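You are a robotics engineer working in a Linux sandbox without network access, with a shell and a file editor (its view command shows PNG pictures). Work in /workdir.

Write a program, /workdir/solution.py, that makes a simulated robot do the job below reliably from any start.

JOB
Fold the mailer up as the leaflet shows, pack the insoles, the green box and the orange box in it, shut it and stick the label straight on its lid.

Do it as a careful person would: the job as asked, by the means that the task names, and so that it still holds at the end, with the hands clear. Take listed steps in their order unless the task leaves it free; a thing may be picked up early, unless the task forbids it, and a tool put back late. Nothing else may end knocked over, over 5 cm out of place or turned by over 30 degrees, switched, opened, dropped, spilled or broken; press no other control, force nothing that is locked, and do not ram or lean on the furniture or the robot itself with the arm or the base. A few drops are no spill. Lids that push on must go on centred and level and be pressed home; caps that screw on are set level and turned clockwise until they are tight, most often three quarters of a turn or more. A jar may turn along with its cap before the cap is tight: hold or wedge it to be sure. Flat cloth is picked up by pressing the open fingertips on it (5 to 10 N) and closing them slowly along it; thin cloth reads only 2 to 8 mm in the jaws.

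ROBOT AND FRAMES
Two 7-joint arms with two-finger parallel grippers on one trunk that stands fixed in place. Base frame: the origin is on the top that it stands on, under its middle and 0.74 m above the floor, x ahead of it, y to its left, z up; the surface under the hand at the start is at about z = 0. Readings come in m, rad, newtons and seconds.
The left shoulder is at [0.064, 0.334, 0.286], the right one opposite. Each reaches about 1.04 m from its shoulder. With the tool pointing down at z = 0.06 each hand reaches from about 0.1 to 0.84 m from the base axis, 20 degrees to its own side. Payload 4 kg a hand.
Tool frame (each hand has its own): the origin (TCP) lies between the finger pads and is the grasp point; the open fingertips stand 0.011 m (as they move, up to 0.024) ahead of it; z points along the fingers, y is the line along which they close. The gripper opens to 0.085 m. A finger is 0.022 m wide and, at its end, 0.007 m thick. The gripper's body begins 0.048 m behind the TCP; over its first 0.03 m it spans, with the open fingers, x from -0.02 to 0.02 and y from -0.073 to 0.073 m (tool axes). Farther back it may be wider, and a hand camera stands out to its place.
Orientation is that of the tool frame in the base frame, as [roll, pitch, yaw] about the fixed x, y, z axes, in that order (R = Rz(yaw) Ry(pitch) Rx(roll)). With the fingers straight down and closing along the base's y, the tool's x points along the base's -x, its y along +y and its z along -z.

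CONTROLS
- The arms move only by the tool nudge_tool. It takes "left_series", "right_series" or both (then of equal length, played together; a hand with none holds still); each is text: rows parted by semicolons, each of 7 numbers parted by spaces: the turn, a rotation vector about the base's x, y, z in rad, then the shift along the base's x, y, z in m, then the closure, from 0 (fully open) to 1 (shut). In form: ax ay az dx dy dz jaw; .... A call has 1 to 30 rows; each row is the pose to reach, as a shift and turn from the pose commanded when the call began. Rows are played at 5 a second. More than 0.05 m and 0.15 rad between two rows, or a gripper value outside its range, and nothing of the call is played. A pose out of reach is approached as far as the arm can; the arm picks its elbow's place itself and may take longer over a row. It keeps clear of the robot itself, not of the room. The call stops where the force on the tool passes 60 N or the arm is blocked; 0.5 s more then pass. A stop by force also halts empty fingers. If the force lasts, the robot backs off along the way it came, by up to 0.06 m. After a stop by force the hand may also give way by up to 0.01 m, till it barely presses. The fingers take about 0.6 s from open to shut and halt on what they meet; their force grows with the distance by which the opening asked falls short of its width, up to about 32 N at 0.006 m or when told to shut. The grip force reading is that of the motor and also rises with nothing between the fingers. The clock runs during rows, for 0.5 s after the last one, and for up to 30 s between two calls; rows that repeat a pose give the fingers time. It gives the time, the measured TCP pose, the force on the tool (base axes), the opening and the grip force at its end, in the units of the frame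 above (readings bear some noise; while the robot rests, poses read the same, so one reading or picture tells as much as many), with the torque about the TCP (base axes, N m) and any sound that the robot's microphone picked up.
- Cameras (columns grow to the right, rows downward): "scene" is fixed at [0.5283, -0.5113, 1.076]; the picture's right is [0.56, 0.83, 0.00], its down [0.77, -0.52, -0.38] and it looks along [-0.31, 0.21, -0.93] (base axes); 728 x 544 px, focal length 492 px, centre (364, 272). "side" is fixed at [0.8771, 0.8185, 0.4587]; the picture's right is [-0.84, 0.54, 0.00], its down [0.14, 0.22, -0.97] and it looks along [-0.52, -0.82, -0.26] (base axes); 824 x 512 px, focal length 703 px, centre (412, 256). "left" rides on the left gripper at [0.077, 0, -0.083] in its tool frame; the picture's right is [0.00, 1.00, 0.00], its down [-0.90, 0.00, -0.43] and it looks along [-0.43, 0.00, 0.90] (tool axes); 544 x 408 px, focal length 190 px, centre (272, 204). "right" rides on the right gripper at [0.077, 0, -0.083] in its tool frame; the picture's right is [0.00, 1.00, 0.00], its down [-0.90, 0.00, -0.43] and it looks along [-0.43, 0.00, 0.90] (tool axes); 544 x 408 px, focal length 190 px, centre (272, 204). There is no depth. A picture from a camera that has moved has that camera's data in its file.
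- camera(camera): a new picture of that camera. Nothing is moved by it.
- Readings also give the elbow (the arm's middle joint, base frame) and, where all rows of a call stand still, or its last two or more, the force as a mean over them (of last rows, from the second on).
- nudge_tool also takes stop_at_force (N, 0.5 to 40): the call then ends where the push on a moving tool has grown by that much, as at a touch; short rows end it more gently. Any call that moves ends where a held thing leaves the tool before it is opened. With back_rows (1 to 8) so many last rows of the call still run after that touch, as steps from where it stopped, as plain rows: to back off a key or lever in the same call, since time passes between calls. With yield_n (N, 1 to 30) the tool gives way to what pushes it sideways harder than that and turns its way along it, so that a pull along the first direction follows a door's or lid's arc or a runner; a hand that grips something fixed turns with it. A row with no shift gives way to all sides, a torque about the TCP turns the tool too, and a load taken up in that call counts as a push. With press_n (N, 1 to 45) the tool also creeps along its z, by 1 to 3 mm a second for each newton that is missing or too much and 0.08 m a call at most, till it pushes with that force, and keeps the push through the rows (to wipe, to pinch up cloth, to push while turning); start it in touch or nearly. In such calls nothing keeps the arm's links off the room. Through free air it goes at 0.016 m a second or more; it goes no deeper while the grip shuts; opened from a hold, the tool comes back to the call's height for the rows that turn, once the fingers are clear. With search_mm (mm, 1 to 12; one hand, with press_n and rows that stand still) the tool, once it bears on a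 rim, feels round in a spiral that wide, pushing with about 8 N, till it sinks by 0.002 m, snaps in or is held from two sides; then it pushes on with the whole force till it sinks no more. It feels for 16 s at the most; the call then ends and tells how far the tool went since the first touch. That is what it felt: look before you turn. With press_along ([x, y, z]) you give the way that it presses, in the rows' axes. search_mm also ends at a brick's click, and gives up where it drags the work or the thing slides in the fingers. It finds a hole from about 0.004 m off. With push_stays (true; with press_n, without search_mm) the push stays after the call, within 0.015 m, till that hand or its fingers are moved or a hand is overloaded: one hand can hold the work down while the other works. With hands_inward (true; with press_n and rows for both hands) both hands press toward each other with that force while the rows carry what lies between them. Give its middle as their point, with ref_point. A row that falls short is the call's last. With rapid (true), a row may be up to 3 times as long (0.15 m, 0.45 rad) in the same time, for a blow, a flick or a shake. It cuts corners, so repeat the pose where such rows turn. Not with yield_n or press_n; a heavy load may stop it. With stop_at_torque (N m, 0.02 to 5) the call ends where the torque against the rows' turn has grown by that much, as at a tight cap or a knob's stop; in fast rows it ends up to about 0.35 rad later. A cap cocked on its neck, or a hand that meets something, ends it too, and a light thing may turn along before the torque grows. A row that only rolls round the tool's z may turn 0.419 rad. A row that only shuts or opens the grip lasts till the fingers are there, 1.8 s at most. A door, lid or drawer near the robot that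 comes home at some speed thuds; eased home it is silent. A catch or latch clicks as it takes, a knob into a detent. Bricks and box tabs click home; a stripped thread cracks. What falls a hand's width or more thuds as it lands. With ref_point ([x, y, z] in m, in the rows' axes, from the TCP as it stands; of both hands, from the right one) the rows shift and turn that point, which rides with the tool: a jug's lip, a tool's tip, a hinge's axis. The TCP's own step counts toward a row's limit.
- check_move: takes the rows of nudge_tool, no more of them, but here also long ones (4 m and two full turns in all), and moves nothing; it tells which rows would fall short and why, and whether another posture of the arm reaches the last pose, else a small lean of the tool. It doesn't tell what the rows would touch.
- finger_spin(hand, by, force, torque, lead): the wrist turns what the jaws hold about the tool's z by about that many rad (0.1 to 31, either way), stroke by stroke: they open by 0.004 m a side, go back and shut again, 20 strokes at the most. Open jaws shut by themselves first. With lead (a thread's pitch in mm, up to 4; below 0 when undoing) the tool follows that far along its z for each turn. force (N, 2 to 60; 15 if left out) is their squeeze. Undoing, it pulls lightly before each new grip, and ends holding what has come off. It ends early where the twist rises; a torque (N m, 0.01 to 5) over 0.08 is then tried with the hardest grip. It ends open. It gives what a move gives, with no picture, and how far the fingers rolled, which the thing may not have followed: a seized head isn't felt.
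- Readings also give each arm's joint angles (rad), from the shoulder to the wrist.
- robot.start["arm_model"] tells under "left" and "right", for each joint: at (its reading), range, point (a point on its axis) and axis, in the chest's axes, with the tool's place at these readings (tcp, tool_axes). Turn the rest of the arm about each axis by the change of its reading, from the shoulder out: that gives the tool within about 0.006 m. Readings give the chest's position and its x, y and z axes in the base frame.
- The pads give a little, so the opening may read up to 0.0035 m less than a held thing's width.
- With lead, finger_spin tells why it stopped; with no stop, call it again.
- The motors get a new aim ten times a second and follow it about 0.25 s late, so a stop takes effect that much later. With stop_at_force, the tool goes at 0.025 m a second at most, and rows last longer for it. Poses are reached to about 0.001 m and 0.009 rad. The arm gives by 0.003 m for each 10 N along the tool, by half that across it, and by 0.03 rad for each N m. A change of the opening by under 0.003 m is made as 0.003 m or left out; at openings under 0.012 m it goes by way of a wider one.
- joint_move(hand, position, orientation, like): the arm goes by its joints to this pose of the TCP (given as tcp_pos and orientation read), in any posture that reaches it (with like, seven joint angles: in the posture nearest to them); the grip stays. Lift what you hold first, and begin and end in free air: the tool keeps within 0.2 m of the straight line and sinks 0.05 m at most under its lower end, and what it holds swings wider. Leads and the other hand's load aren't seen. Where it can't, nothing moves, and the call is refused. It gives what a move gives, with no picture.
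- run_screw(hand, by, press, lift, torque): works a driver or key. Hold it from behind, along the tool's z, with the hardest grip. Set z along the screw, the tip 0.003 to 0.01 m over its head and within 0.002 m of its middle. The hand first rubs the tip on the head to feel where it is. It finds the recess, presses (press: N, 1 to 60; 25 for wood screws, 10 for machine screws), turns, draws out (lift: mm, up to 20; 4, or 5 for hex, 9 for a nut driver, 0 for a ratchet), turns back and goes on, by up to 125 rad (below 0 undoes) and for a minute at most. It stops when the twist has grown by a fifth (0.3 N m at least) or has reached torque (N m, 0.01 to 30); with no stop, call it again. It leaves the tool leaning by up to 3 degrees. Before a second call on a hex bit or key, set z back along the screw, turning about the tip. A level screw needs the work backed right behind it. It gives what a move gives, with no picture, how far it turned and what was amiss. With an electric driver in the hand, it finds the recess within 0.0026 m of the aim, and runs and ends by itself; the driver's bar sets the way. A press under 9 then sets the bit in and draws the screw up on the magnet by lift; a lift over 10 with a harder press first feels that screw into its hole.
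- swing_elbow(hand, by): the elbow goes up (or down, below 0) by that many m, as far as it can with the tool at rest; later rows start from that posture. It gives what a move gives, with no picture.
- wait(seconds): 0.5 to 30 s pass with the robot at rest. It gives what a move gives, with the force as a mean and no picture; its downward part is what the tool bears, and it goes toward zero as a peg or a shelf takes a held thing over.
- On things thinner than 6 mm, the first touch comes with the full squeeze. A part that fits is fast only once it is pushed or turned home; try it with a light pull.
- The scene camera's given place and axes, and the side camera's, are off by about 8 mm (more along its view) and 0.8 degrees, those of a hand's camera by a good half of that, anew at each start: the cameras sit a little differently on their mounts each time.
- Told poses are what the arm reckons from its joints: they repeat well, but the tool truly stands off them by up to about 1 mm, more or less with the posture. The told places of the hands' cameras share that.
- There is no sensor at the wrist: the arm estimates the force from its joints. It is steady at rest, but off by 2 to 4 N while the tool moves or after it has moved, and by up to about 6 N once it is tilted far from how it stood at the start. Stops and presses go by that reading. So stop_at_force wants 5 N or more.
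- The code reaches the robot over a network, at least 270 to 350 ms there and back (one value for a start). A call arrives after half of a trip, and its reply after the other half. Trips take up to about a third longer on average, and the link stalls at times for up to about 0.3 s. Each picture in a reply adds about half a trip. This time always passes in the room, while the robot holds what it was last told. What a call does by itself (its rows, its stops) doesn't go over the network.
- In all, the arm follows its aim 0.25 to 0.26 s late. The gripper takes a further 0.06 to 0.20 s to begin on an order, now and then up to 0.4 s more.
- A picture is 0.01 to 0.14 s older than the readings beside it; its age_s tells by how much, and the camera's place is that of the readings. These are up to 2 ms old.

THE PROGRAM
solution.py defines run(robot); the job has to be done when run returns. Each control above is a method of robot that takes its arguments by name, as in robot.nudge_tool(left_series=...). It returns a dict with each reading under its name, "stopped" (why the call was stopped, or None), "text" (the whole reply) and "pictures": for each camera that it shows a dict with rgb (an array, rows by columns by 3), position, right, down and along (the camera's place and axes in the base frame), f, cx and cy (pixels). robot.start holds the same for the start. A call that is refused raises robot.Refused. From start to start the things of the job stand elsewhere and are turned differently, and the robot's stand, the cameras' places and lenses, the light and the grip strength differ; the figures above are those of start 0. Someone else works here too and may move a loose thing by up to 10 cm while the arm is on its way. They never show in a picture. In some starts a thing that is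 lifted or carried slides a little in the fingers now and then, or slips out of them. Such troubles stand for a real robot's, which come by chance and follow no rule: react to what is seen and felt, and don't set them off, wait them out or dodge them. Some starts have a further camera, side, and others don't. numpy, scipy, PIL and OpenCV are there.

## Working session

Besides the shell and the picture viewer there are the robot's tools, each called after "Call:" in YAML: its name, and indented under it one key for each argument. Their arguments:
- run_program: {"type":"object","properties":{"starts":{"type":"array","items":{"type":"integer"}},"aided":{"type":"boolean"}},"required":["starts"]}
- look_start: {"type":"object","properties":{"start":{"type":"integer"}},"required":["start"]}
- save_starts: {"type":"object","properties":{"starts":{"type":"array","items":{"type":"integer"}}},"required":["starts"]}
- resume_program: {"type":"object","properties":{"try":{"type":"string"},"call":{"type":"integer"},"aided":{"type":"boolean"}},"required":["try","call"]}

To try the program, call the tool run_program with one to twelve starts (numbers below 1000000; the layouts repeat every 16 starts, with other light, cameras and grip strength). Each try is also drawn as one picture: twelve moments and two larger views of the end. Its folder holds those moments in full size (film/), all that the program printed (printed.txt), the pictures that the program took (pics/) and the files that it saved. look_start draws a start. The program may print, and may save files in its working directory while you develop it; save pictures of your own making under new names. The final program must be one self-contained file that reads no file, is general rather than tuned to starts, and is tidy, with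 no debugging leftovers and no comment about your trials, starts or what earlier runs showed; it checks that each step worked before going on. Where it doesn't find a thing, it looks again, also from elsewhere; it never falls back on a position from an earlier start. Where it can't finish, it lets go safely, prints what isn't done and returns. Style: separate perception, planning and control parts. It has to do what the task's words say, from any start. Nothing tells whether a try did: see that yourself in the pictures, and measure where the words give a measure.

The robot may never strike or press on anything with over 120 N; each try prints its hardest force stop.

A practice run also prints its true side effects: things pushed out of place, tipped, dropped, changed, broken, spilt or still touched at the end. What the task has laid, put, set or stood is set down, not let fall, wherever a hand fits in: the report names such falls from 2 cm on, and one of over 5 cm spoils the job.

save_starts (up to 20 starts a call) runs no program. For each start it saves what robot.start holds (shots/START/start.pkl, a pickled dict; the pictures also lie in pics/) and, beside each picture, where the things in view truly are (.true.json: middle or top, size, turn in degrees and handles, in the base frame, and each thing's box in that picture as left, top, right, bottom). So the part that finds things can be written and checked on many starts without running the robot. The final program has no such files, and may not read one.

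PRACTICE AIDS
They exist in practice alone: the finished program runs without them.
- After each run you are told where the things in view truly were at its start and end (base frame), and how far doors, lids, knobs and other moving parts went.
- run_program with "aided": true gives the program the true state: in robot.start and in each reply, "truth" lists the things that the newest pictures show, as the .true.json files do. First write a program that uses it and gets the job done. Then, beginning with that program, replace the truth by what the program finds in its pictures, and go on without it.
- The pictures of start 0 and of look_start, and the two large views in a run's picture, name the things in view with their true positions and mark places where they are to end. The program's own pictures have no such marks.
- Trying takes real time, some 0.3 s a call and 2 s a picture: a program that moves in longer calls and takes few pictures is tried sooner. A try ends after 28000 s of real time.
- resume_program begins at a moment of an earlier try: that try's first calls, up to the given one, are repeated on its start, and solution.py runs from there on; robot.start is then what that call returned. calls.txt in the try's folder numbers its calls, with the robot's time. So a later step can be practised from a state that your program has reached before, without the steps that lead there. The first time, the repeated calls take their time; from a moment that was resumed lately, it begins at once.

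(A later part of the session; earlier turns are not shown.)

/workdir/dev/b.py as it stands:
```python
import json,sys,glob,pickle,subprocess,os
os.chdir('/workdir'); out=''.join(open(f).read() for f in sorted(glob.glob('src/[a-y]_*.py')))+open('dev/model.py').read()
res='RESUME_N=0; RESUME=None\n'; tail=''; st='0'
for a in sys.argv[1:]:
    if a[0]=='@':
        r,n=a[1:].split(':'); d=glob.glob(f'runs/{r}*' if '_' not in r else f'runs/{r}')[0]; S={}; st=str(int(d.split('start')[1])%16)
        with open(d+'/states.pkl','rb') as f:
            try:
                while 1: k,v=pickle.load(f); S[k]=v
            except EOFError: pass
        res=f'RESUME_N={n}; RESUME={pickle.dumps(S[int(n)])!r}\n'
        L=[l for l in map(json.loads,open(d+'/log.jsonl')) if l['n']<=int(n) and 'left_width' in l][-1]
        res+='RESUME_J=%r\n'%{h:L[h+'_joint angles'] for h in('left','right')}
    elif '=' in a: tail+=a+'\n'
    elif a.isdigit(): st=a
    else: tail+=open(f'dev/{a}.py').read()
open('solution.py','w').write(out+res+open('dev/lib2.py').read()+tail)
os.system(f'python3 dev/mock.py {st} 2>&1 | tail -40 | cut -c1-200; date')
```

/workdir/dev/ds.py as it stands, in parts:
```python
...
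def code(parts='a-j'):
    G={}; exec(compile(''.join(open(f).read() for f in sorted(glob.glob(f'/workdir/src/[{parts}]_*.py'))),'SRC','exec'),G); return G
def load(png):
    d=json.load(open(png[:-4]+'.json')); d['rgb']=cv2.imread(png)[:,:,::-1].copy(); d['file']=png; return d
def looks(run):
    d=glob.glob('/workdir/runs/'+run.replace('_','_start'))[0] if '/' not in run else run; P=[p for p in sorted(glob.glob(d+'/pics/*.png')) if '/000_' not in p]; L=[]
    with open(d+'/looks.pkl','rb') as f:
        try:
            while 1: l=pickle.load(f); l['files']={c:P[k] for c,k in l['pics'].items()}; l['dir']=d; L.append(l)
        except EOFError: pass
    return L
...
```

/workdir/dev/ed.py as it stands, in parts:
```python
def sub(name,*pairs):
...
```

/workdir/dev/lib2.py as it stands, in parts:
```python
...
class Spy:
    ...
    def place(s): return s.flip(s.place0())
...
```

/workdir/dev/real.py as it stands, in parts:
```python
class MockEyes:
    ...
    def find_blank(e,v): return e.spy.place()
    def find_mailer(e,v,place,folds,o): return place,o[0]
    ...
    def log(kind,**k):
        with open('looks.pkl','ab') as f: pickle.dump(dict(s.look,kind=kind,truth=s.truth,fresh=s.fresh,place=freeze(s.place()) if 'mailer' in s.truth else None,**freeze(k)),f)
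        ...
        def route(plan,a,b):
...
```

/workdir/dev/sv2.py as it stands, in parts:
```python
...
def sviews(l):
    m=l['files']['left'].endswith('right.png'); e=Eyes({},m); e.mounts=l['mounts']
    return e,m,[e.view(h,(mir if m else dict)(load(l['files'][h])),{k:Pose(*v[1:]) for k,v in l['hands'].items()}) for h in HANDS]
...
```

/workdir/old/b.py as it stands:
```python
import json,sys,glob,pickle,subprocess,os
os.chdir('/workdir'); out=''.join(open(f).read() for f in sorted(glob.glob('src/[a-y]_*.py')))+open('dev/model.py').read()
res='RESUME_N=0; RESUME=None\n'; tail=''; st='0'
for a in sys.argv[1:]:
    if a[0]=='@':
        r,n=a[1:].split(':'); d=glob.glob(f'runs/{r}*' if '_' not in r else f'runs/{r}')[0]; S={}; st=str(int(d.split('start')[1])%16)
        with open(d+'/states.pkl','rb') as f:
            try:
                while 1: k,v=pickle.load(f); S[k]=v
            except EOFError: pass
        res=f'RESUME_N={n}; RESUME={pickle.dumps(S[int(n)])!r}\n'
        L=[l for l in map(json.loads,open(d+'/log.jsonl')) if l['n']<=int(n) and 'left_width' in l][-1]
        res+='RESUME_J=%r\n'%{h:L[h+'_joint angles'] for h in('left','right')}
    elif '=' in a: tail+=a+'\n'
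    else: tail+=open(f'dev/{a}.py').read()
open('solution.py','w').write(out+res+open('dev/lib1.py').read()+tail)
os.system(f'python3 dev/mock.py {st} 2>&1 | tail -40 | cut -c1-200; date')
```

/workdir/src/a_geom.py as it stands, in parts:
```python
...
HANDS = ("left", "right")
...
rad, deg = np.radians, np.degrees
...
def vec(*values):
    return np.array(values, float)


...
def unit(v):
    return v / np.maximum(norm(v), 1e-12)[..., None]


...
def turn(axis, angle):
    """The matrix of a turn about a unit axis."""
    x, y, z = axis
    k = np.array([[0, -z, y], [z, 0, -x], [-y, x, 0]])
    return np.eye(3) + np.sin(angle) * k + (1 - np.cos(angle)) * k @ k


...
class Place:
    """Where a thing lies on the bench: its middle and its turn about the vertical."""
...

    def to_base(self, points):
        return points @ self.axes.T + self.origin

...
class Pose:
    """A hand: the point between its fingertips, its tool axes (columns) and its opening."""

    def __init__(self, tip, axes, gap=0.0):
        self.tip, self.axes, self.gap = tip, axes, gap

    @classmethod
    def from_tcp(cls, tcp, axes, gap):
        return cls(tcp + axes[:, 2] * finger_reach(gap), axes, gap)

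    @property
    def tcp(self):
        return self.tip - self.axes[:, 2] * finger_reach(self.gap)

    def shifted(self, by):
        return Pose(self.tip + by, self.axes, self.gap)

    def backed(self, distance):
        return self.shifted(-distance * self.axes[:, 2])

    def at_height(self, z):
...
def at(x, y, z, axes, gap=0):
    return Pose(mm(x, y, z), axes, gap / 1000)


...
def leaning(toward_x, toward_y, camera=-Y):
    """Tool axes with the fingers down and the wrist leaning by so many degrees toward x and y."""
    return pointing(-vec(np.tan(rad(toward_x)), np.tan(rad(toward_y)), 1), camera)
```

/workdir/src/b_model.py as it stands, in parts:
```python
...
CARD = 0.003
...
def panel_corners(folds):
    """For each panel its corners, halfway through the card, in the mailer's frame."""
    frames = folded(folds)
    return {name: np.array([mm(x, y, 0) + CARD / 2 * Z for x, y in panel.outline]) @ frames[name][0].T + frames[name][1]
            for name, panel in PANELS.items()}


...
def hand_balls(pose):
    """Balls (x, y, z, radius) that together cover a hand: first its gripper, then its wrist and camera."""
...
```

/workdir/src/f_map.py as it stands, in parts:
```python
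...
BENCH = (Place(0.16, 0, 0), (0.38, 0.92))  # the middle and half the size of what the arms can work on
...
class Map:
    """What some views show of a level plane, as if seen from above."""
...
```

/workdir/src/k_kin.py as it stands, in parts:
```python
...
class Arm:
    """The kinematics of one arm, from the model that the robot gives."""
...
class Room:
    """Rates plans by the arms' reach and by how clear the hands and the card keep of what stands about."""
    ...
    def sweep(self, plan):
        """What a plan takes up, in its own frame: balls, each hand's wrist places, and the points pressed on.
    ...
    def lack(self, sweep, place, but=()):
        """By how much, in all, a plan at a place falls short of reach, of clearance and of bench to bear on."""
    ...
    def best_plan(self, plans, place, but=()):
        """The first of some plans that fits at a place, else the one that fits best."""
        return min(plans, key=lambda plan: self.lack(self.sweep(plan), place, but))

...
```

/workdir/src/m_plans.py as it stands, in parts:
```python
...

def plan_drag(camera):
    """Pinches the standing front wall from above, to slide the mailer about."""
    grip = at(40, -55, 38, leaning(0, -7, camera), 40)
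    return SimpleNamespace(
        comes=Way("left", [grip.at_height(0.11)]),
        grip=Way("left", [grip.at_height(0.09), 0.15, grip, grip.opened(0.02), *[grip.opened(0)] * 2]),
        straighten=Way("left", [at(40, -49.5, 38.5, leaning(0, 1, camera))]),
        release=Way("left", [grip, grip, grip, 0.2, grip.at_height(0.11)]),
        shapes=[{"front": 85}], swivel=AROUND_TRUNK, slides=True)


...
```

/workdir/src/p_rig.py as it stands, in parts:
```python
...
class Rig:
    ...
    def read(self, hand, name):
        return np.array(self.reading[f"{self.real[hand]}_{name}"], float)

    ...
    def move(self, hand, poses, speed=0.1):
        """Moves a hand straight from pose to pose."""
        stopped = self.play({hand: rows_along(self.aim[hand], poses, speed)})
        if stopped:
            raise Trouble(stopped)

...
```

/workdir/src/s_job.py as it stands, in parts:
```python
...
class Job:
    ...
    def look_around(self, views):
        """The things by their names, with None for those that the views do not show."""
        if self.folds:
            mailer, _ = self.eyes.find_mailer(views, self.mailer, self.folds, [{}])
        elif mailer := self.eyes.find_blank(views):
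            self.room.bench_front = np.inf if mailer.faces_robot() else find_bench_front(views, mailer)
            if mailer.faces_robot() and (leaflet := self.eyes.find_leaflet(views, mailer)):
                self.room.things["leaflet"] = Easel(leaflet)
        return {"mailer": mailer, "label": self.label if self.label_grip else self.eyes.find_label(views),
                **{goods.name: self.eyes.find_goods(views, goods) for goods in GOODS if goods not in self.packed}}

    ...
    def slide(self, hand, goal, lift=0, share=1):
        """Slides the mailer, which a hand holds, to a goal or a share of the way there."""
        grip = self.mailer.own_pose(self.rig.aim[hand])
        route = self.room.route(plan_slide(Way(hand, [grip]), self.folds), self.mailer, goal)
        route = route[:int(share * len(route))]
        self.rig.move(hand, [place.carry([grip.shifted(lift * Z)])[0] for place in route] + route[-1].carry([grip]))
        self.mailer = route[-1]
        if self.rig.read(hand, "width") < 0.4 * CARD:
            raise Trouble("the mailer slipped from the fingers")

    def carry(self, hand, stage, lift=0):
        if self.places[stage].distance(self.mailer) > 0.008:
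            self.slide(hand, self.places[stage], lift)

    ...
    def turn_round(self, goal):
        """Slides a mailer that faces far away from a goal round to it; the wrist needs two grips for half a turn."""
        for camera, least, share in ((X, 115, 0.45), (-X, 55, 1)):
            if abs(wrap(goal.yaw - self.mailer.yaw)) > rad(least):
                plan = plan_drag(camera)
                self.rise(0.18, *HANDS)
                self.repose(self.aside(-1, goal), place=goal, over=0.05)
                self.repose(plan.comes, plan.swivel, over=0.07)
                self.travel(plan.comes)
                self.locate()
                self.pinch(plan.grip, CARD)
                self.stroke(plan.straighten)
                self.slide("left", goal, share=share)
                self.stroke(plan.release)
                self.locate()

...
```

```bash
cd /workdir && cat > /tmp/c1.py <<'EOF'
import json,pickle,runpy,sys,numpy as np
from scipy.spatial.transform import Rotation as R
from scipy.spatial.distance import cdist
src=''.join(open(f).read() for f in sorted(__import__('glob').glob('src/[a-y]_*.py'))); G={}; exec(src,G); globals().update(G)
st=pickle.load(open('shots/8/start.pkl','rb'))
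def fk(h,j):
    m=st['arm_model'][h]; chest=np.array(st['chest position']); axes,shift,pts=np.eye(3),np.zeros(3),[]
    for p,a,an in zip(np.array(m['point'])+chest,unit(np.array(m['axis'])),np.array(j)-m['at']):
        pts.append(axes@p+shift); axes=axes@turn(a,an); shift=pts[-1]-axes@p
    return np.array(pts+[axes@(m['tcp']+chest)+shift])
for run,ns in (('086_start840008',(39,40,41,45,46,47)),('078_start104',(39,40))):
  L={l['n']:l for l in map(json.loads,open(f'runs/{run}/log.jsonl')) if 'left_width' in l}
  for n in ns:
    l=L[n]; P={h:fk(h,l[h+'_joint angles']) for h in HANDS}
    seg={h:np.vstack([np.linspace(a,b,20) for a,b in zip([P[h][0]*[1,1,0],*P[h][:-1]],P[h])]) for h in HANDS}
    D=cdist(seg['left'],seg['right']); i,j=np.unravel_index(D.argmin(),D.shape)
    pose=Pose.from_tcp(np.array(l['right_tcp_pos']),R.from_euler('xyz',l['right_orientation']).as_matrix(),l['right_width'])
    B=hand_balls(pose); d=cdist(B[:,:3],seg['left'])
    print(run,n,'link',D.min().round(3),i//20,j//20,seg['left'][i].round(3),seg['right'][j].round(3),'balls',((d.min(1)-B[:,3]-.046)*1000).round()[8:],'tcp',np.round(l['right_tcp_pos'],3),'cam',pose.axes[:,0].round(2))
    print('    ',np.round(l['left_joint angles'],2),np.round(l['right_joint angles'],2),P['left'][3].round(3),P['right'][3].round(3))
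EOF
python3 /tmp/c1.py; cat dev/lib2.py | head -150
```

```text
086_start840008 39 link 0.144 0 7 [0.06  0.33  0.058] [0.039 0.188 0.061] balls [ 56.  60.  64.  69.  79.  89. 103.  15.  20.] tcp [0.039 0.188 0.061] cam [-0.27  0.96  0.  ]
     [-0.59  0.23  0.04  2.05 -0.23  1.25  0.57] [ 1.18  0.99 -0.93  1.58  1.02  1.12 -0.59] [0.136 0.387 0.696] [ 0.2   -0.01   0.521]
086_start840008 40 link 0.14 0 7 [0.06  0.33  0.066] [0.046 0.19  0.069] balls [49. 50. 51. 53. 60. 66. 95. -1.  2.] tcp [0.047 0.19  0.062] cam [-0.27  0.96  0.  ]
     [-0.59  0.22  0.04  2.05 -0.23  1.25  0.57] [ 1.07  1.03 -1.    1.54  0.94  1.1  -0.45] [0.135 0.387 0.696] [ 0.239 -0.02   0.507]
086_start840008 41 link 0.139 0 7 [0.06  0.33  0.075] [0.068 0.191 0.076] balls [47. 48. 50. 52. 58. 63. 93.  6.  5.] tcp [0.068 0.191 0.061] cam [-0.53  0.85  0.  ]
     [-0.59  0.23  0.04  2.05 -0.23  1.25  0.57] [ 1.02  1.06 -1.04  1.54  0.98  1.14 -0.15] [0.136 0.387 0.696] [ 0.258 -0.025  0.498]
086_start840008 45 link 0.139 0 7 [0.06  0.33  0.083] [0.068 0.191 0.084] balls [47. 48. 50. 52. 57. 61. 93.  6.  5.] tcp [0.068 0.191 0.061] cam [-0.53  0.85  0.  ]
     [-0.62  0.18  0.06  1.77 -0.2   1.58  0.55] [ 1.02  1.06 -1.04  1.54  0.98  1.14 -0.15] [0.117 0.377 0.7  ] [ 0.258 -0.025  0.498]
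086_start840008 46 link 0.139 0 7 [0.06  0.33  0.066] [0.067 0.191 0.064] balls [47. 48. 50. 52. 58. 62. 93.  6.  6.] tcp [0.068 0.191 0.064] cam [-0.53  0.85  0.  ]
     [-0.62  0.18  0.06  1.77 -0.2   1.58  0.55] [ 1.02  1.05 -1.05  1.53  0.97  1.14 -0.15] [0.117 0.377 0.7  ] [ 0.258 -0.026  0.499]
086_start840008 47 link 0.139 0 7 [0.06  0.33  0.066] [0.069 0.191 0.063] balls [47. 48. 50. 52. 57. 62. 92.  5.  5.] tcp [0.068 0.191 0.063] cam [-0.53  0.85  0.  ]
     [-0.62  0.18  0.06  1.77 -0.2   1.58  0.55] [ 1.02  1.05 -1.04  1.53  0.97  1.14 -0.15] [0.117 0.377 0.7  ] [ 0.258 -0.026  0.499]
078_start104 39 link 0.143 0 7 [0.06  0.33  0.058] [0.039 0.189 0.062] balls [ 55.  59.  63.  68.  78.  88. 102.  14.  19.] tcp [0.038 0.189 0.062] cam [-0.27  0.96  0.  ]
     [-0.58  0.24  0.01  2.03 -0.23  1.25  0.56] [ 1.18  0.99 -0.94  1.58  1.01  1.11 -0.58] [0.141 0.389 0.695] [ 0.202 -0.012  0.522]
078_start104 40 link 0.247 0 7 [0.06  0.33  0.066] [0.112 0.089 0.062] balls [165. 171. 179. 188. 198. 206. 185. 200. 188.] tcp [0.112 0.089 0.062] cam [-0.95 -0.3   0.  ]
     [-0.58  0.24  0.01  2.03 -0.23  1.25  0.56] [ 0.66  1.04 -1.27  2.01  1.25  1.01  0.92] [0.141 0.389 0.695] [ 0.351 -0.118  0.504]

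import json, pickle, time, sys, traceback
np.set_printoptions(precision=4, suppress=True, linewidth=200)
PIV={'right inner wall':(161,0),'right wall top':(154,0),'right outer wall':(93,0),'left inner wall':(-161,0),'left wall top':(-154,0),'left outer wall':(-93,0),'front wall':(0,-49),'back wall':(0,49),'lid':(0,110),'tuck flap':(0,205),'right front ear':(90,-80),'right back ear':(90,80),'left front ear':(-90,-80),'left back ear':(-90,80)}
ABBR={'front wall':'F','back wall':'B','lid':'L','tuck flap':'K'}
for _s,_a in(('right','+'),('left','-')):
    ABBR.update({f'{_s} front ear':'Ef'+_a,f'{_s} back ear':'Eb'+_a,f'{_s} outer wall':'O'+_a,f'{_s} wall top':'T'+_a,f'{_s} inner wall':'I'+_a,f'{_s} lid wing':'W'+_a})
def freeze(v):
    if isinstance(v,Place): return ('#P',*v.origin[:2],v.yaw)
    if isinstance(v,Pose): return ('#O',v.tip,v.axes,v.gap)
    if isinstance(v,Block): return ('#B',*map(freeze,v))
    if isinstance(v,Easel): return ('#E',*map(freeze,v))
    if isinstance(v,Goods): return ('#G',*v)
    if isinstance(v,Sighting): return ('#S',*map(freeze,v))
    if isinstance(v,list): return list(map(freeze,v))
    if isinstance(v,dict): return {freeze(k):freeze(x) for k,x in v.items()}
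    return v
def thaw(v):
    if isinstance(v,tuple) and v and isinstance(v[0],str) and v[0][0]=='#': return {'#P':Place,'#O':Pose,'#B':Block,'#E':Easel,'#G':lambda n,*a:[g for g in GOODS if g.name==n][0],'#S':Sighting}[v[0]](*map(thaw,v[1:]))
    if isinstance(v,list): return list(map(thaw,v))
    if isinstance(v,dict): return {thaw(k):thaw(x) for k,x in v.items()}
    return v
def where():
    fr=sys._getframe(2); N=[]; W=None; nm=None
    while fr and fr.f_code.co_name!='run':
        L=fr.f_locals
        if W is None: W=L.get('way') if isinstance(L.get('way'),Way) else (L['ways'][0] if isinstance(L.get('ways'),tuple) and L['ways'] else None)
        if W is not None and nm is None:
            for k,v in L.items():
                if isinstance(v,SimpleNamespace):
                    for a,b in vars(v).items():
                        if b is W: nm=(k+'.' if k!='plan' else '')+a
        if type(L.get('self')).__name__ in('Job','DevJob') and fr.f_code.co_name not in('stroke','travel','locate','<lambda>','pinch','repose','approach'): N.append(fr.f_code.co_name)
        fr=fr.f_back
    return (N[0] if N else '')+(':'+nm if nm else '')
class Spy:
    """wraps robot: keeps truth, logs"""
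    def __init__(s,robot):
        s.r=robot; s.mock=type(robot).__name__=='Mock'; s.truth={}; s.Refused=robot.Refused; s.n=RESUME_N; s.fresh=set(); s.job=None; s.state=pickle.loads(RESUME) if RESUME else None; s.tag=''; s.npic=0
        st=dict(robot.start)
        if 'left_width' not in st: st.update(robot.wait(seconds=0.5)); s.n+=1
        st.setdefault('arm_model',ARM_MODEL); s.start=st; s.note(st,'start')
    def note(s,rep,name):
        if 'left_width' in rep: s.last=rep
        T=rep.get('truth') or []
        if isinstance(T,dict): T=T.get('things',[])
        if T: s.fresh={t['name'] for t in T}
        for t in T: s.truth[t['name']]=t
        with open('log.jsonl','a') as f: f.write(json.dumps(dict({k:v for k,v in rep.items() if k not in('pictures','arm_model')},call=name,n=s.n,tag=s.tag),default=str)+'\n')
        if name!='start':
            if rep.get('stopped') and 'guide' not in s.tag: print('  STOP',s.n,s.tag,rep['stopped'][11:90])
            for line in rep.get('text','').split('\n'):
                if any(w in line.lower() for w in(' short','thud')): print('  TXT',s.n,s.tag,line[:200])
    def __getattr__(s,name):
        f=getattr(s.r,name)
        def call(**k):
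            s.save()
            if name!='camera': s.tag=where()
            s.n+=1
            try: rep=f(**k)
            except s.Refused as e: print('  REFUSED',s.n,s.tag,str(e)[:200]); raise
            s.note(rep,name); s.npic+=name=='camera'
            return rep
        return call
    def attach(s,job):
        s.job=job; rig=job.rig
        if s.state:
            S=thaw(s.state['job'])
            if S.get('mirrored'): job.set_up(Rig(s,rig.reading,True)); rig=job.rig
            rig.aim=S['aim']; vars(job).update(S['job']); vars(job.room).update(S['room']); vars(job.eyes).update(S['eyes'])
            if s.mock:
                for h,a in rig.aim.items(): h=rig.real[h]; a=a.reflected(rig.signs); s.r.st.update({h+'_tcp_pos':list(a.tcp),h+'_orientation':list(Rotation.from_matrix(a.axes).as_euler('xyz')),h+'_width':a.gap,h+'_joint angles':RESUME_J[h]})
                s.r.st['truth']=list(s.state['truth'].values()); s.truth={}; s.fresh=set()
            s.truth={**s.state['truth'],**s.truth}
    def save(s):
        j=s.job
        if j and not s.mock:
            own=lambda o:{k:v for k,v in vars(o).items() if k not in('rig','room','eyes','arms','robot','spy','card','open_pictures') and not(k=='things' and o is j.eyes) and not callable(v)}
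            with open('states.pkl','ab') as f: pickle.dump((s.n,dict(truth=s.truth,job=freeze(dict(mirrored=j.rig.mirrored,aim=j.rig.aim,job=own(j),room=own(j.room),eyes=own(j.eyes))))),f)
    def flip(s,p): return Place(p.origin[0],-p.origin[1],np.pi-p.yaw) if s.job.rig.mirrored else p
    def place(s): return s.flip(s.place0())
    def place0(s):
        m=s.truth['mailer']; A=[(0,0)];B=[m['centre'][:2]]
        for n,p in PIV.items():
            t=s.truth.get('mailer '+n)
            if t and t['name'] in s.fresh and abs(t['pivot'][2]-0.002)<0.004: A.append(vec(*p)/1000);B.append(t['pivot'][:2])
        if len(A)<4: return Place(*m['centre'][:2],rad(m['yaw']))
        A=np.array(A,float)@[1,1j];B=np.array(B)@[1,1j]
        a=np.angle(((B-B.mean())*np.conj(A-A.mean())).sum()); c=B.mean()-A.mean()*np.exp(1j*a)
        return Place(c.real,c.imag,a)
    def of(s,name): t=s.truth[name]; return s.flip(Place(*t['centre'][:2],rad(t['yaw'])))
    def see(s,name):
        for cam in('side','scene'):
            if name in s.fresh and (name!='mailer' or sum(n.startswith('mailer') for n in s.fresh)>9): break
            try: s.camera(camera=cam)
            except s.Refused: pass
    def brief(s):
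        m=s.truth.get('mailer')
        return f"[{s.n}] t{s.last['t']:.0f} "+("M(%.0f,%.0f,%.0f) "%(*np.array(m['centre'][:2])*1000,m['yaw'])+' '.join(f"{a}{s.truth['mailer '+n]['now']:.0f}" for n,a in ABBR.items() if abs(s.truth.get('mailer '+n,{}).get('now',0))>2) if m else '')
```

```bash
cd /workdir && cat src/f_map.py src/g_things.py; sed -n 150,330p dev/lib2.py
```

```text
# ======================================================================================================
# Perception: searching the bench for a thing
# ======================================================================================================
# A pattern is a list of patches. A patch is an outline in mm, and a shade that is higher inside than
# around it. A shade is a function of the colours' logarithms, counted from the picture's middling brightness.

CELL = 0.004
BAND = 4  # cells on each side of an outline that are compared
BENCH = (Place(0.16, 0, 0), (0.38, 0.92))  # the middle and half the size of what the arms can work on


def between(values, low, high):
    return np.clip((values - low) / (high - low), 0, 1)


def rectangle(length, width, x=0, y=0):
    return [(x + a * length / 2, y + b * width / 2) for a, b in ((-1, -1), (1, -1), (1, 1), (-1, 1))]


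def green(r, g, b):
    return between(g - np.maximum(r, b), 0, 0.2)


def orange(r, g, b):
    return between(1.25 * r - g, 0.28, 0.42) * between(g - b - 0.5 * (r - g), -0.08, 0)


def blue(r, g, b):
    return between(b - r, 0.15, 0.5)


def cream(r, g, b):
    return between(g, -0.4, 0.5) * between(abs(r - g - 0.08), 0.2, 0.08) * between(g - b, 0, 0.1)


def white(r, g, b):
    return between(b, 0.2, 0.7)


def grey(r, g, b):
    return between(b - r, -0.2, 0.05) * (1 - white(r, g, b))


def kraft(r, g, b):
    """The card differs from the bench only by a slight tint, so only the tint's local change is taken."""
    brown = between(abs(r - g - 0.16), 0.16, 0.1) * between(g - b, 0.08, 0.14)
    tint = (r - 1.4 * g + 0.4 * b) * brown
    near, wide = (ndimage.gaussian_filter(tint, blur) / (ndimage.gaussian_filter(brown, blur) + 1e-6) for blur in (1, 6))
    return brown * np.clip((near - wide) / 0.02, -0.5, 0.5)


class Map:
    """What some views show of a level plane, as if seen from above."""

    def __init__(self, views, height, middle, half):
        x, y = (centre + np.arange(-reach, reach, CELL) for centre, reach in zip(middle.origin, half))
        self.points = np.stack(np.broadcast_arrays(x[:, None], y, height), axis=-1)
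        self.weights = [view.shows(self.points) * unit(view.position - self.points)[..., 2] ** 4 for view in views]
        self.tones = [np.moveaxis(view.tones(view.colours(view.project(self.points))), -1, 0) for view in views]

    def shaded(self, shade):
        """A shade's values all over the map; the steeper a view, the more it counts."""
        total = sum(shade(*tones) * weights for tones, weights in zip(self.tones, self.weights))
        return np.float32(total / (sum(self.weights) + 1e-6))

    @staticmethod
    def stencil(outlines, yaw):
        """Weights that take the mean just outside of some turned outlines from the mean just inside."""
        outlines = [np.array(outline) @ turn(Z, yaw)[:2, :2].T / (1000 * CELL) for outline in outlines]
        half = int(abs(np.vstack(outlines)).max()) + BAND + 2
        mask = np.zeros((2 * half + 1,) * 2, np.uint8)
        for outline in outlines:
            cv2.fillPoly(mask, [np.int32(16 * (outline[:, ::-1] + half))], 1, shift=4)
        brush = cv2.getStructuringElement(cv2.MORPH_ELLIPSE, (2 * BAND + 1,) * 2)
        inside, outside = mask - cv2.erode(mask, brush), cv2.dilate(mask, brush) - mask
        return np.float32(inside / inside.sum() - outside / outside.sum())

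    def matches(self, pattern, turns, count):
        """The places that match a pattern best, each with a score of up to 1."""
        shades = [self.shaded(shade) for shade, _ in pattern]
        yaws = np.arange(turns) * 2 * np.pi / turns
        scores = np.array([np.mean([cv2.filter2D(shaded, -1, self.stencil(outlines, yaw), borderType=cv2.BORDER_CONSTANT)
                                    for shaded, (_, outlines) in zip(shades, pattern)], axis=0) for yaw in yaws])
        for _ in range(count):
            k, row, column = np.unravel_index(scores.argmax(), scores.shape)
            yield Place(*self.points[row, column, :2], yaws[k]), scores[k, row, column]
            scores[abs(wrap(yaws - yaws[k])) < 0.25, max(row - 4, 0):row + 5, max(column - 4, 0):column + 5] = 0


def find_bench_front(views, blank):
    """The x at which the bench ends ahead of the blank: the first step of colour that runs all along y."""
    plane = Map(views, 0, blank, (0.3, 0.25))
    shades = plane.shaded(lambda r, g, b: g), plane.shaded(lambda r, g, b: 5 * r - 7 * g + 2 * b)
    steps = np.hypot(*(ndimage.uniform_filter1d(shaded[4:] - shaded[:-4], 9) for shaded in shades))
    steps, x = np.percentile(steps, 20, axis=1), plane.points[2:-2, 0, 0]
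    return x[(x > blank.origin[0]) & (steps > 0.2) & (steps == ndimage.maximum_filter1d(steps, 5))].min(initial=x[-1])


# ======================================================================================================
# Perception: the goods, the label and the leaflet
# ======================================================================================================

Sighting = namedtuple("Sighting", "place top")


class Thing:
    """How a flat thing looks: its patches, and the mix of red, green and blue that drops at its edge.
    depth is the height of its sides, where they have the colour of its top."""

    def __init__(self, pattern, mix, depth=0.0):
        self.pattern, self.mix, self.depth = pattern, np.float32(mix), depth
        self.flat = np.concatenate([outline_pieces(np.array([mm(x, y, 0) - depth / 2 * Z for x, y in outline]), depth, 0.012)
                                    for _, outlines in pattern for outline in outlines])

    def evidence(self, colours, widths):
        return -beyond(step_in(np.log(colours + 4) @ self.mix, 1.2, 0.15), widths) - 0.1

    def fit(self, views, place, top, slack):
        """Fits the thing near a place, and with its top within about some slack of a height."""
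        fit = Fit(views, lambda values: Place(*values[:3]).to_base(self.flat) + values[3] * Z, self.evidence,
                  [*place.origin[:2], place.yaw, top], [0.006, 0.006, 0.08, slack])
        fit.search([0, 1, 2, 3], 2, 7, 40)
        fit.refine()
        return fit

    def find(self, views, around, top, slack, beside=()):
        """The thing's place and top, around a place or else anywhere; beside are patches of what it lies on."""
        plane = Map(views, top - self.depth / 2, *((around, (0.2, 0.2)) if around else BENCH))
        matches = [match for match in plane.matches([*self.pattern, *beside], 24, 6) if match[1] > 0.42]
        places = [place for place, score in matches if score > 0.85 * matches[0][1]]
        fits = [fit for place in places if (fit := self.fit(views, place, top, slack)).support > 0.3]
        if around and (fit := self.fit(views, around, top, slack)).support > 0.5:
            fits.append(fit)
        fit = max(fits, key=lambda fit: fit.score, default=None)
        return fit and Sighting(Place(*fit.values[:3]), fit.values[3])


def flat_things(mirrored):
    soles = [[(x, -y if mirrored else y) for x, y in outline] for outline in INSOLE_ENDS]
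    return {"insoles": Thing([(blue, [rectangle(40, 46, -10, 1 if mirrored else -1)]), (cream, soles)], (0, 0, 1)),
            "green box": Thing([(green, [rectangle(75, 54)])], (-1, 1, 0), GOODS_HEIGHT),
            "orange box": Thing([(orange, [rectangle(70, 46)])], (1.3, -0.5, -0.5), GOODS_HEIGHT),
            "label": Thing([(white, [rectangle(*1000 * LABEL)])], (0, 0.3, 0.7))}


def leaflet_evidence(colours, _):
    return -step_in(np.log(colours + 4) @ np.float32([-1, 0, 1]), 2, 0.07) - 0.1


FEEDER = [(grey, [rectangle(118, 72, 0, 72)])]

# A label that is held by a corner curves; this shift and these turns about its x and y give the nearest plane.
HELD_OFFSET, HELD_SAG = mm(0, 3, 0), rad([-4, -7.5])
```

```bash
cd /workdir && cp -r src src_bak7 && cat dev/ed.py && ls dev && cat dev/real.py && cat dev/sv2.py
```

```text
def sub(name,*pairs):
    import glob
    p=name if '/' in name else glob.glob(f'/workdir/src/{name}_*.py')[0]; s=open(p).read()
    for a,b in zip(pairs[::2],pairs[1::2]):
        if '...<' in a:
            a0,a1=a.split('...<'); i=s.index(a0); j=s.index(a1,i+len(a0)) if a1 else len(s); s=s[:i]+b+s[j:]
        else:
            assert a in s,('missing',a); s=s.replace(a,b)
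    open(p,'w').write(s)
b.py
b.sh
bd.py
bl.py
cal.py
cl.py
drop.py
ds.py
e1.py
e2.py
e3.py
e4.py
e5.py
ed.py
grip.py
kin.py
l8.py
l8b.py
l8c.py
l8d.py
l8e.py
lay.py
lf.py
lg.py
lib0.py
lib1.py
lib2.py
mock.py
model.py
mont.py
mounts.pkl
mounts2.pkl
mounts3.pkl
mt.py
mt2.py
mt3.py
o1.py
o10.py
o11.py
o2.py
o3.py
o4.py
o5.py
o6.py
o7.py
o8.py
o9.py
ov.py
ov2.py
pf.py
pics.py
pl.py
pl2.py
q.py
real.py
res.py
rl.py
rt.py
rt2.py
rt3.py
stub.py
sv.py
sv2.py
t.py
t1.py
t2.py
tm.py
tt.py
vis.py
x0.py
x1.py
x2.py
x3.py
x4.py
x5.py
class MockEyes:
    def __init__(e,s): e.spy=s; e.mounts={}
    def calibrate(e,*a): return True
    def view(e,*a): pass
    def find_blank(e,v): return e.spy.place()
    def find_mailer(e,v,place,folds,o): return place,o[0]
    def find_goods(e,v,g,foot=BOARD,around=None): return Sighting(around or e.spy.of(g.name),foot+GOODS_HEIGHT)
    def find_leaflet(e,v,m): return e.spy.of('mailer leaflet').moved(0,-.0965,0)
    def lies_in_mailer(e,*a): return True
    def find_label(e,v,around=None): return e.spy.of('label')
    def find_stuck_label(e,v,m): return m
    def find_held_label(e,v,h,g): return g
TN={'front':'front wall','back':'back wall','lid':'lid','tuck':'tuck flap'}
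for _s,_a in((1,'right '),(-1,'left ')): TN.update({('front ear',_s):_a+'front ear',('back ear',_s):_a+'back ear',('wing',_s):_a+'lid wing',('outer',_s):_a+'outer wall',('top',_s):_a+'wall top',('inner',_s):_a+'inner wall'})
def watch(s,j):
    views,fm,cf,fg,fl,fh,fs=j.views,j.eyes.find_mailer,j.eyes.card.fit,j.eyes.find_goods,j.eyes.find_label,j.eyes.find_held_label,j.eyes.find_stuck_label; fits=[]
    def w_views(*hands):
        hands=hands or HANDS; s.look=dict(n=s.n,tag=s.tag,pics={h:s.npic+k for k,h in enumerate(hands)},hands=freeze({h:j.rig.pose(h) for h in HANDS}),mounts=j.eyes.mounts); return views(*hands)
    def log(kind,**k):
        with open('looks.pkl','ab') as f: pickle.dump(dict(s.look,kind=kind,truth=s.truth,fresh=s.fresh,place=freeze(s.place()) if 'mailer' in s.truth else None,**freeze(k)),f)
    def w_cf(*a,**k): f=cf(*a,**k); fits.append(f); return f
    def w_fm(v,place,folds,o):
        fits.clear(); ch=o[0]; p,A=fm(v,place,folds,o); log('mailer',prior=place,folds=dict(folds),changes=ch,result=p,angles=A); sup=max(f.support for f in fits); s.sups.append(sup); bad=sup<.46; msg=''
        if p and 'mailer' in s.fresh:
            T=s.place(); e=vec(*T.to_own(p.origin)[:2]*1e3,deg(wrap(p.yaw-T.yaw))); s.errs.append(e); bad|=abs(e).max()>2.5; msg+=' err %.1f,%.1f,%.1f'%tuple(e)
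            for n,a in A.items():
                n=(n[0],-n[1]) if j.rig.mirrored and isinstance(n,tuple) else n; t=s.truth.get('mailer '+TN[n],{})
                if t.get('name') in s.fresh and abs(t['now']-a)>(6 if n=='lid' else 14): bad=True; msg+=f" {ABBR[TN[n]]}{a:.0f}/{t['now']:.0f}"
        if bad: print('  LOOK',s.n,s.tag,' '.join('%.2f:%.0f'%(f.support,f.score) for f in fits)+msg)
        return p,A
    def w_fg(v,g,*a): r=fg(v,g,*a); log(g.name,result=r,args=list(a)); return r
    def w_fl(v,*a): r=fl(v,*a); log('label',result=r); return r
    def w_fh(v,h,g):
        r=fh(v,h,g); log('held',result=r)
        if r: print('  held %.1f,%.1f,%.1f'%(*(r.tip-g.tip)[:2]*1e3,deg(turn_between(g.axes,r.axes)[2])),end='')
        return r
    def w_fs(v,m):
        r=fs(v,m); log('stuck',result=r)
        if r: print('  stuck %.1f,%.1f,%.1f'%(*m.to_own(r.origin)[:2]*1e3,deg(wrap(r.yaw-m.yaw,np.pi))))
        return r
    j.views,j.eyes.find_mailer,j.eyes.card.fit,j.eyes.find_goods,j.eyes.find_label,j.eyes.find_held_label,j.eyes.find_stuck_label=w_views,w_fm,w_cf,w_fg,w_fl,w_fh,w_fs
FROM,TO=0,99; DO=None
def run(robot):
    global find_bench_front
    s=Spy(robot); s.start.setdefault('pictures',{}); su=Job.set_up; s.errs=[]; s.sups=[]
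    def set_up(j,rig):
        su(j,rig); vars(j).pop('views',0)
        rt=j.room.route; es=j.room.eased; used=[]
        def route(plan,a,b):
            used.clear(); R=rt(plan,a,b)
            if used:
                C=np.vstack([np.linspace(c,np.roll(c,1,0),30).reshape(-1,3) for c in panel_corners(plan.shapes[0]).values()]); f=lambda p:'%.0f,%.0f,%.0f'%(*p.origin[:2]*1e3,deg(p.yaw))
                def gaps(R):
                    K=np.array([(*p.origin[:2],p.yaw) for p in R]); K[:,2]=np.unwrap(K[:,2]); D={k:min(B.distance(Place(*q).to_base(C)).min() for q in spaced(K,.002)) for k,B in j.room.things.items()}
                    return ' '.join('%s%.0f'%(k[0],d*1e3) for k,d in D.items() if d<.012)
                print('  ROUTE',f(a),f(b),len(R),'ends',gaps([a,a]),'/',gaps([b,b]),'straight',gaps([a,b]),'eased',gaps(R))
            return R
        j.room.route=route; j.room.eased=lambda *a:used.append(1) or es(*a)
        if s.mock: j.eyes=MockEyes(s)
        else: watch(s,j)
    Job.set_up=set_up; j=Job(s)
    if s.mock: find_bench_front=lambda v,M:0.305 if M.origin[0]<0.16 else 0.36; sys.stdout=sys.stderr
    s.attach(j)
    if RESUME and not s.mock: j.eyes.calibrate=lambda *a:True
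    if DO: exec(DO)
    for k,(name,step) in list(enumerate(j.steps()))[FROM:TO+1]:
        if not j.attempt(name,step): print('GAVE UP'); break
        print(f'{k}:{s.n}',end=' ')
    if j.rig.mirrored: print({str(k):'%.0f,%.0f,%.0f'%(*p.origin[:2]*1e3,deg(p.yaw)) for k,p in [*j.places.items(),*[('leaflet',b.place) for k,b in j.room.things.items() if k=='leaflet']]}.values())
    s.save(); print(s.brief())
    if not s.mock: print('minsup %.2f'%min(s.sups,default=0),'maxerr',abs(np.array(s.errs)).max(0).round(1) if s.errs else '')
import sys,json; sys.path.insert(0,'dev')
from ds import *
G=code(); globals().update(G)
def mir(p):
    c={n:vec(1,-1,1)*p[n] for n in('position','right','down','along')}; return {**p,**c,'right':-c['right'],'rgb':p['rgb'][:,::-1].copy(),'cx':544-p['cx']}
def sviews(l):
    m=l['files']['left'].endswith('right.png'); e=Eyes({},m); e.mounts=l['mounts']
    return e,m,[e.view(h,(mir if m else dict)(load(l['files'][h])),{k:Pose(*v[1:]) for k,v in l['hands'].items()}) for h in HANDS]
def report(l):
    e,m,V=sviews(l); F=[]; o=Fit.refine; ms=Map.matches; S=[]
    def rf(s,*a,**k): o(s,*a,**k); F.append(s)
    def mm_(s,*a): r=list(ms(s,*a)); S.append(r); return r
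    Fit.refine=rf; Map.matches=mm_; out=[]
    for nm,fn in [('mailer',lambda:e.find_blank(V)),('label',lambda:e.find_label(V))]+[(g.name,lambda g=g:e.find_goods(V,g)) for g in GOODS]:
        F.clear(); S.clear(); r=fn(); t=l['truth'].get(nm); f=max(F,key=lambda f:f.score,default=None)
        T=vec(*t['centre'][:2])*[1,-1 if m else 1] if t else vec(9,9)
        good=[s for p,s in S[0] if norm(p.origin[:2]-T)<.02]; bad=[s for p,s in S[0] if norm(p.origin[:2]-T)>.06]
        out.append((nm[:3],max(good,default=0),max(bad,default=0),f.support if f else 0,norm(f.values[:2]-T)*1e3 if f else -1,bool(r)))
    Fit.refine=o; Map.matches=ms; return m,out
if __name__=='__main__':
  for r in sys.argv[1:]:
    for l in looks(r):
        if l['kind']=='label' and len(l['files'])==2:
            m,out=report(l); print(r,l['n'],'M'*m,' | '.join('%s %.2f/%.2f s%.2f e%.0f %s'%(*o[:5],'' if o[5] else 'NO') for o in out))
```

```bash
cd /workdir && PYTHONPATH=dev python3 - <<'EOF'
from ed import sub
sub('h','''    def find_blank(self, views):...<    def find_mailer(''','''    def search_mailer(self, views, folds):
        """The place of the mailer, anywhere on the bench."""
        outlines = [1000 * corners[:, :2] for corners in panel_corners(folds).values()]
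        matches = Map(views, CARD, *BENCH).matches([(kraft, outlines)], 90, 8 if folds else 4)
        fit = max((self.card.fit(views, place, folds, widely=bool(folds)) for place, _ in matches),
                  key=lambda fit: fit.score)
        return Place(*fit.values[:3]) if fit.support > 0.33 else None

''')
sub('s','''            mailer, _ = self.eyes.find_mailer(views, self.mailer, self.folds, [{}])
        elif mailer := self.eyes.find_blank(views):''','''            mailer, _ = self.eyes.find_mailer(views, self.mailer, self.folds, [{}])
            mailer = mailer or self.eyes.search_mailer(views, self.folds)
        elif mailer := self.eyes.search_mailer(views, {}):''',
'''        self.rig.move(hand, [place.carry([grip.shifted(lift * Z)])[0] for place in route] + route[-1].carry([grip]))
        self.mailer = route[-1]
''','''        poses = [place.carry([grip.shifted(lift * Z)])[0] for place in route] + route[-1].carry([grip])
        try:
            self.rig.move(hand, poses)
        finally:
            self.mailer = Place.held(grip, self.rig.aim[hand])
''',
'''                plan = plan_drag(camera)
''','''                plan = self.room.best_plan([plan_drag(camera, x) for x in (40, 22, -22)], self.mailer)
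''')
sub('a','''    def to_base(self, points):''','''    @classmethod
    def held(cls, grip, pose):
        """Where a thing lies, given how a hand grips it, in its own frame, and the hand's pose."""
        axes = pose.axes @ grip.axes.T
        return cls(*(pose.tip - axes @ grip.tip)[:2], np.arctan2(axes[1, 0], axes[0, 0]))

    def to_base(self, points):''')
sub('m','def plan_drag(camera):','def plan_drag(camera, x=40):','grip = at(40, -55, 38, leaning(0, -7, camera), 40)','grip = at(x, -55, 38, leaning(0, -7, camera), 40)','[at(40, -49.5, 38.5,','[at(x, -49.5, 38.5,')
sub('dev/real.py','def find_blank(e,v):','def search_mailer(e,v,f):')
sub('dev/sv2.py','e.find_blank(V)','e.search_mailer(V,{})')
EOF
cat dev/ds.py; cat > /tmp/c2.py <<'EOF'
import sys,time; sys.path.insert(0,'dev')
from sv2 import *
for r in sys.argv[1:]:
  k=0
  for l in looks(r):
    if l['kind']=='mailer' and l['tag']=='take_station' and k<3:
        k+=1; e,m,V=sviews(l); t=time.time(); F=[]; cf=e.card.fit; e.card.fit=lambda *a,**k:F.append(cf(*a,**k)) or F[-1]
        p=e.search_mailer(V,l['folds']); print(r,l['n'],len(l['folds']),p and (p.origin.round(3),round(deg(p.yaw))),np.round(l['place'][1:],3),' '.join('%.2f'%f.support for f in F),round(time.time()-t))
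EOF
python3 /tmp/c2.py 086_start840008 086_start850009 086_start870007 085_start720001 $(ls runs | grep ^082)
```

```text
"""dataset of looks"""
import pickle,glob,json,cv2,numpy as np,os
def code(parts='a-j'):
    G={}; exec(compile(''.join(open(f).read() for f in sorted(glob.glob(f'/workdir/src/[{parts}]_*.py'))),'SRC','exec'),G); return G
def load(png):
    d=json.load(open(png[:-4]+'.json')); d['rgb']=cv2.imread(png)[:,:,::-1].copy(); d['file']=png; return d
def looks(run):
    d=glob.glob('/workdir/runs/'+run.replace('_','_start'))[0] if '/' not in run else run; P=[p for p in sorted(glob.glob(d+'/pics/*.png')) if '/000_' not in p]; L=[]
    with open(d+'/looks.pkl','rb') as f:
        try:
            while 1: l=pickle.load(f); l['files']={c:P[k] for c,k in l['pics'].items()}; l['dir']=d; L.append(l)
        except EOFError: pass
    return L
RUNS=[d for d in sorted(glob.glob('/workdir/runs/05[568]_*')) if os.path.exists(d+'/looks.pkl')]
if __name__=='__main__':
    import sys; from mont import mont
    L=looks(sys.argv[1]); F=[]
    for a in sys.argv[4:]:
        k=int(a.rstrip('lrs')); F+=[f for c,f in L[k]['files'].items() if a[-1].isdigit() or c[0]==a[-1]]
    mont(F,cols=int(sys.argv[2]),w=int(sys.argv[3]))
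TN={'front':'front wall','back':'back wall','lid':'lid','tuck':'tuck flap'}
for s,a in((1,'right '),(-1,'left ')): TN.update({('front ear',s):a+'front ear',('back ear',s):a+'back ear',('wing',s):a+'lid wing',('outer',s):a+'outer wall',('top',s):a+'wall top',('inner',s):a+'inner wall'})
def tvals(G,l): return np.array([*l['place'][1:],*[l['truth'].get('mailer '+TN[n],{}).get('now',0) for n in list(G['PANELS'])[1:]]])
_a=np.arcsin(.43); NOM=(np.array([.077,0,-.083]),np.array([[0,1,0],[-np.cos(_a),0,-.43],[-.43,0,np.cos(_a)]]).T)
def mkview(G,l,h,m=np.zeros(6)):
    P={k:G['Pose'](*v[1:]) for k,v in l['hands'].items()}; t=P[h]
    balls=np.vstack([G['hand_balls'](p)[:9 if k==h else 99] for k,p in P.items()])
    v=G['View'](load(l['files'][h]),t.tcp+t.axes@(NOM[0]+m[:3]),t.axes@G['turn_by'](m[3:])@NOM[1],balls); v.tool=t; return v
def draw(view,P,z=2,cols=None,gamma=.7):
    im=cv2.resize(np.uint8(255*(view.rgb[...,::-1]/255)**gamma),None,fx=z,fy=z,interpolation=cv2.INTER_CUBIC)
    m=P[:,:2].mean(1); up=P[:,3]-m; up*=np.sign((up*(view.position-m)).sum(1,keepdims=True))
    for k,(a,b) in enumerate((view.project(P[:,:2]+up[:,None])+.5)*z-.5):
        cv2.line(im,tuple(np.int32((a*.7+b*.3)*8)),tuple(np.int32((a*.3+b*.7)*8)),(255,255,0) if cols is None else cols[k],1,cv2.LINE_AA,3)
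    return im
def grid(ims,c,out='/workdir/v/a.png'):
    ims=list(ims)+[ims[0]*0]*(-len(ims)%c); cv2.imwrite(out,np.vstack([np.hstack(ims[k:k+c]) for k in range(0,len(ims),c)]))
AB={'front':'F','back':'B','lid':'L','tuck':'K'}
for s,a in((1,'+'),(-1,'-')): AB.update({(n,s):b+a for n,b in(('front ear','Ef'),('back ear','Eb'),('wing','W'),('outer','O'),('top','T'),('inner','I'))})
def key(l): f=l.get('folds',{}); return f"{len(f):02d}{'c' if f.get('front')==90 else ''} {l['tag']} "+''.join(c[0] for c in l['files'])
def rview(G,l,h):
    e=G['Eyes'].__new__(G['Eyes']); e.mounts=l['mounts']; return e.view(h,load(l['files'][h]),{k:G['Pose'](*v[1:]) for k,v in l['hands'].items()})
def look_at(run,n): return [l for l in looks(run) if l['n']<n][-1]Traceback (most recent call last):
  File "/tmp/c2.py", line 5, in <module>
    for l in looks(r):
             ~~~~~^^^
  File "/workdir/dev/ds.py", line 8, in looks
    d=glob.glob('/workdir/runs/'+run.replace('_','_start'))[0] if '/' not in run else run; P=[p for p in sorted(glob.glob(d+'/pics/*.png')) if '/000_' not in p]; L=[]
      ~~~~~~~~~~~~~~~~~~~~~~~~~~~~~~~~~~~~~~~~~~~~~~~~~~~~~^^^
IndexError: list index out of range
```

```bash
cd /workdir && python3 /tmp/c2.py 086_840008 086_850009 086_870007 085_720001 $(ls runs | grep ^082 | sed s/start//)
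```

```text
Still running in the background as job /tmp/bash_jobs.1000/306a8ad1d5fa (pid 14416).
```

```bash
cat /tmp/bash_jobs.1000/306a8ad1d5fa/stdout; top -bn1 | head -12
```

```text
top - 02:06:54 up 17:59,  0 users,  load average: 1.54, 1.39, 0.92
Tasks: 85 total, 2 running, 83 sleep, 0 d-sleep, 0 stopped, 0 zombie
%Cpu(s):100.0 us,  0.0 sy,  0.0 ni,  0.0 id,  0.0 wa,  0.0 hi,  0.0 si,  0.0 st 
MiB Mem :   3984.7 total,   3470.2 free,    472.3 used,    280.4 buff/cache     
MiB Swap:      0.0 total,      0.0 free,      0.0 used.   3512.5 avail Mem 

  PID USER      PR  NI    VIRT    RES    SHR S  %CPU  %MEM     TIME+ COMMAND
14422 agent     20   0  551696 168580  50396 R 198.7   4.1  16:35.71 python3.13
    1 root      10 -10   68072  14584   9888 S   0.0   0.4   3:27.80 process_a+
    2 root      20   0       0      0      0 S   0.0   0.0   0:00.02 kthreadd
    3 root      20   0       0      0      0 S   0.0   0.0   0:00.00 pool_work+
    4 root       0 -20       0      0      0 I   0.0   0.0   0:00.00 kworker/R+
```

```bash
kill -INT 14422; sleep 2; cat /tmp/bash_jobs.1000/306a8ad1d5fa/stdout
```

```text
086_840008 52 3 (array([ 0.277, -0.101,  0.   ]), -106) [ 0.277 -0.1   -1.84 ] 0.49 0.28 0.23 0.23 0.16 0.19 0.24 0.22 91
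086_840008 58 3 (array([ 0.278, -0.101,  0.   ]), -106) [ 0.277 -0.1   -1.841] 0.48 0.28 0.21 0.16 0.19 0.21 0.28 0.20 87
086_840008 64 3 (array([ 0.277, -0.101,  0.   ]), -105) [ 0.277 -0.1   -1.841] 0.46 0.31 0.16 0.47 0.17 0.17 0.16 0.14 83
086_850009 203 14 None [ 0.253 -0.157  1.641] 0.21 0.19 0.18 0.23 0.21 0.27 0.22 0.21 62
086_870007 214 14 (array([ 0.25 , -0.157,  0.   ]), 92) [ 0.249 -0.157  1.606] 0.58 0.47 0.19 0.15 0.17 0.18 0.16 0.19 66
086_870007 238 14 (array([ 0.25 , -0.156,  0.   ]), 92) [ 0.249 -0.157  1.606] 0.59 0.48 0.17 0.19 0.17 0.14 0.17 0.19 64
085_720001 277 16 (array([ 0.235, -0.152,  0.   ]), -74) [ 0.237 -0.152  1.853] 0.24 0.26 0.24 0.25 0.17 0.24 0.35 0.17 66
```

```bash
cd /workdir && PYTHONPATH=dev python3 - <<'EOF'
from ed import sub
sub('h','90, 8 if folds else 4)','90, 4)','''        return Place(*fit.values[:3]) if fit.support > 0.33 else None
''','''        return Place(*fit.values[:3]) if fit.support > (0.42 if folds else 0.33) else None
''')
EOF
python3 dev/b.py real 8 'DO="bp=j.room.best_plan; _pd=plan_drag"' ; cat > /tmp/c3.py <<'EOF'
import sys; sys.path.insert(0,'dev')
from ds import *
G=code('a-y'); globals().update(G)
st=pickle.load(open('shots/8/start.pkl','rb')); arms={h:Arm(st['arm_model'][h],vec(*st['chest position'])) for h in HANDS}; r=Room(arms)
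M=Place(.105,-.166,rad(-106))
for x in(40,22,0,-22): print(x,r.lack(r.sweep(plan_drag(X,x)),M))
EOF
python3 /tmp/c3.py
```

```text
JOINT left lift_edge:lift j 4 0.02 j6 0.17
0:31   ROUTE 103,-165,-105 258,-175,81 99 ends f-2 / l11 f11 straight l-17 f-20 i-5 g-5 eased l6 f-2 i9
  ROUTE 138,-158,175 258,-175,81 60 ends  / l11 f11 straight l8 f-22 eased l8 f7 i8
1:81 NEAR mailer leaflet left hold:hold 0.007 row 4 5 pt 270 299
  ROUTE 277,-180,86 291,-310,127 36 ends i8 / l7 i8 straight l7 f8 i-24 eased l6 f5 i4
POLE right crease:relax 0.032
POLE right roll_wall:roll.comes 0.035
2:142 NEAR mailer leaflet left crease:relax 0.006 row 6 7 pt 290 299
NEAR mailer leaflet left crease:bend 0.0 row 2 13 pt 276 299
3:197 4:214 5:231 6:248 NEAR mailer leaflet left crease:relax 0.008 row 4 6 pt 290 299
7:275 NEAR mailer leaflet right crease:relax 0.003 row 5 6 pt 298 299
8:291 9:307 NEAR mailer leaflet right stick_label:release -0.002 row 13 16 pt 298 299
10:329 11:331 dict_values(['258,-175,81', '277,-180,86', '291,-310,127', '291,-310,127', '255,-120,103', '255,-120,103', '280,-183,88', '255,-160,108', '249,-150,106', '234,-257,88', '223,-154,113', '
[331] t664 M(103,165,-75) 
mock ok, t 664
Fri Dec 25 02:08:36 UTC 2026
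40 0.014158475693178341
22 0.0
0 0.0
-22 0.0
```

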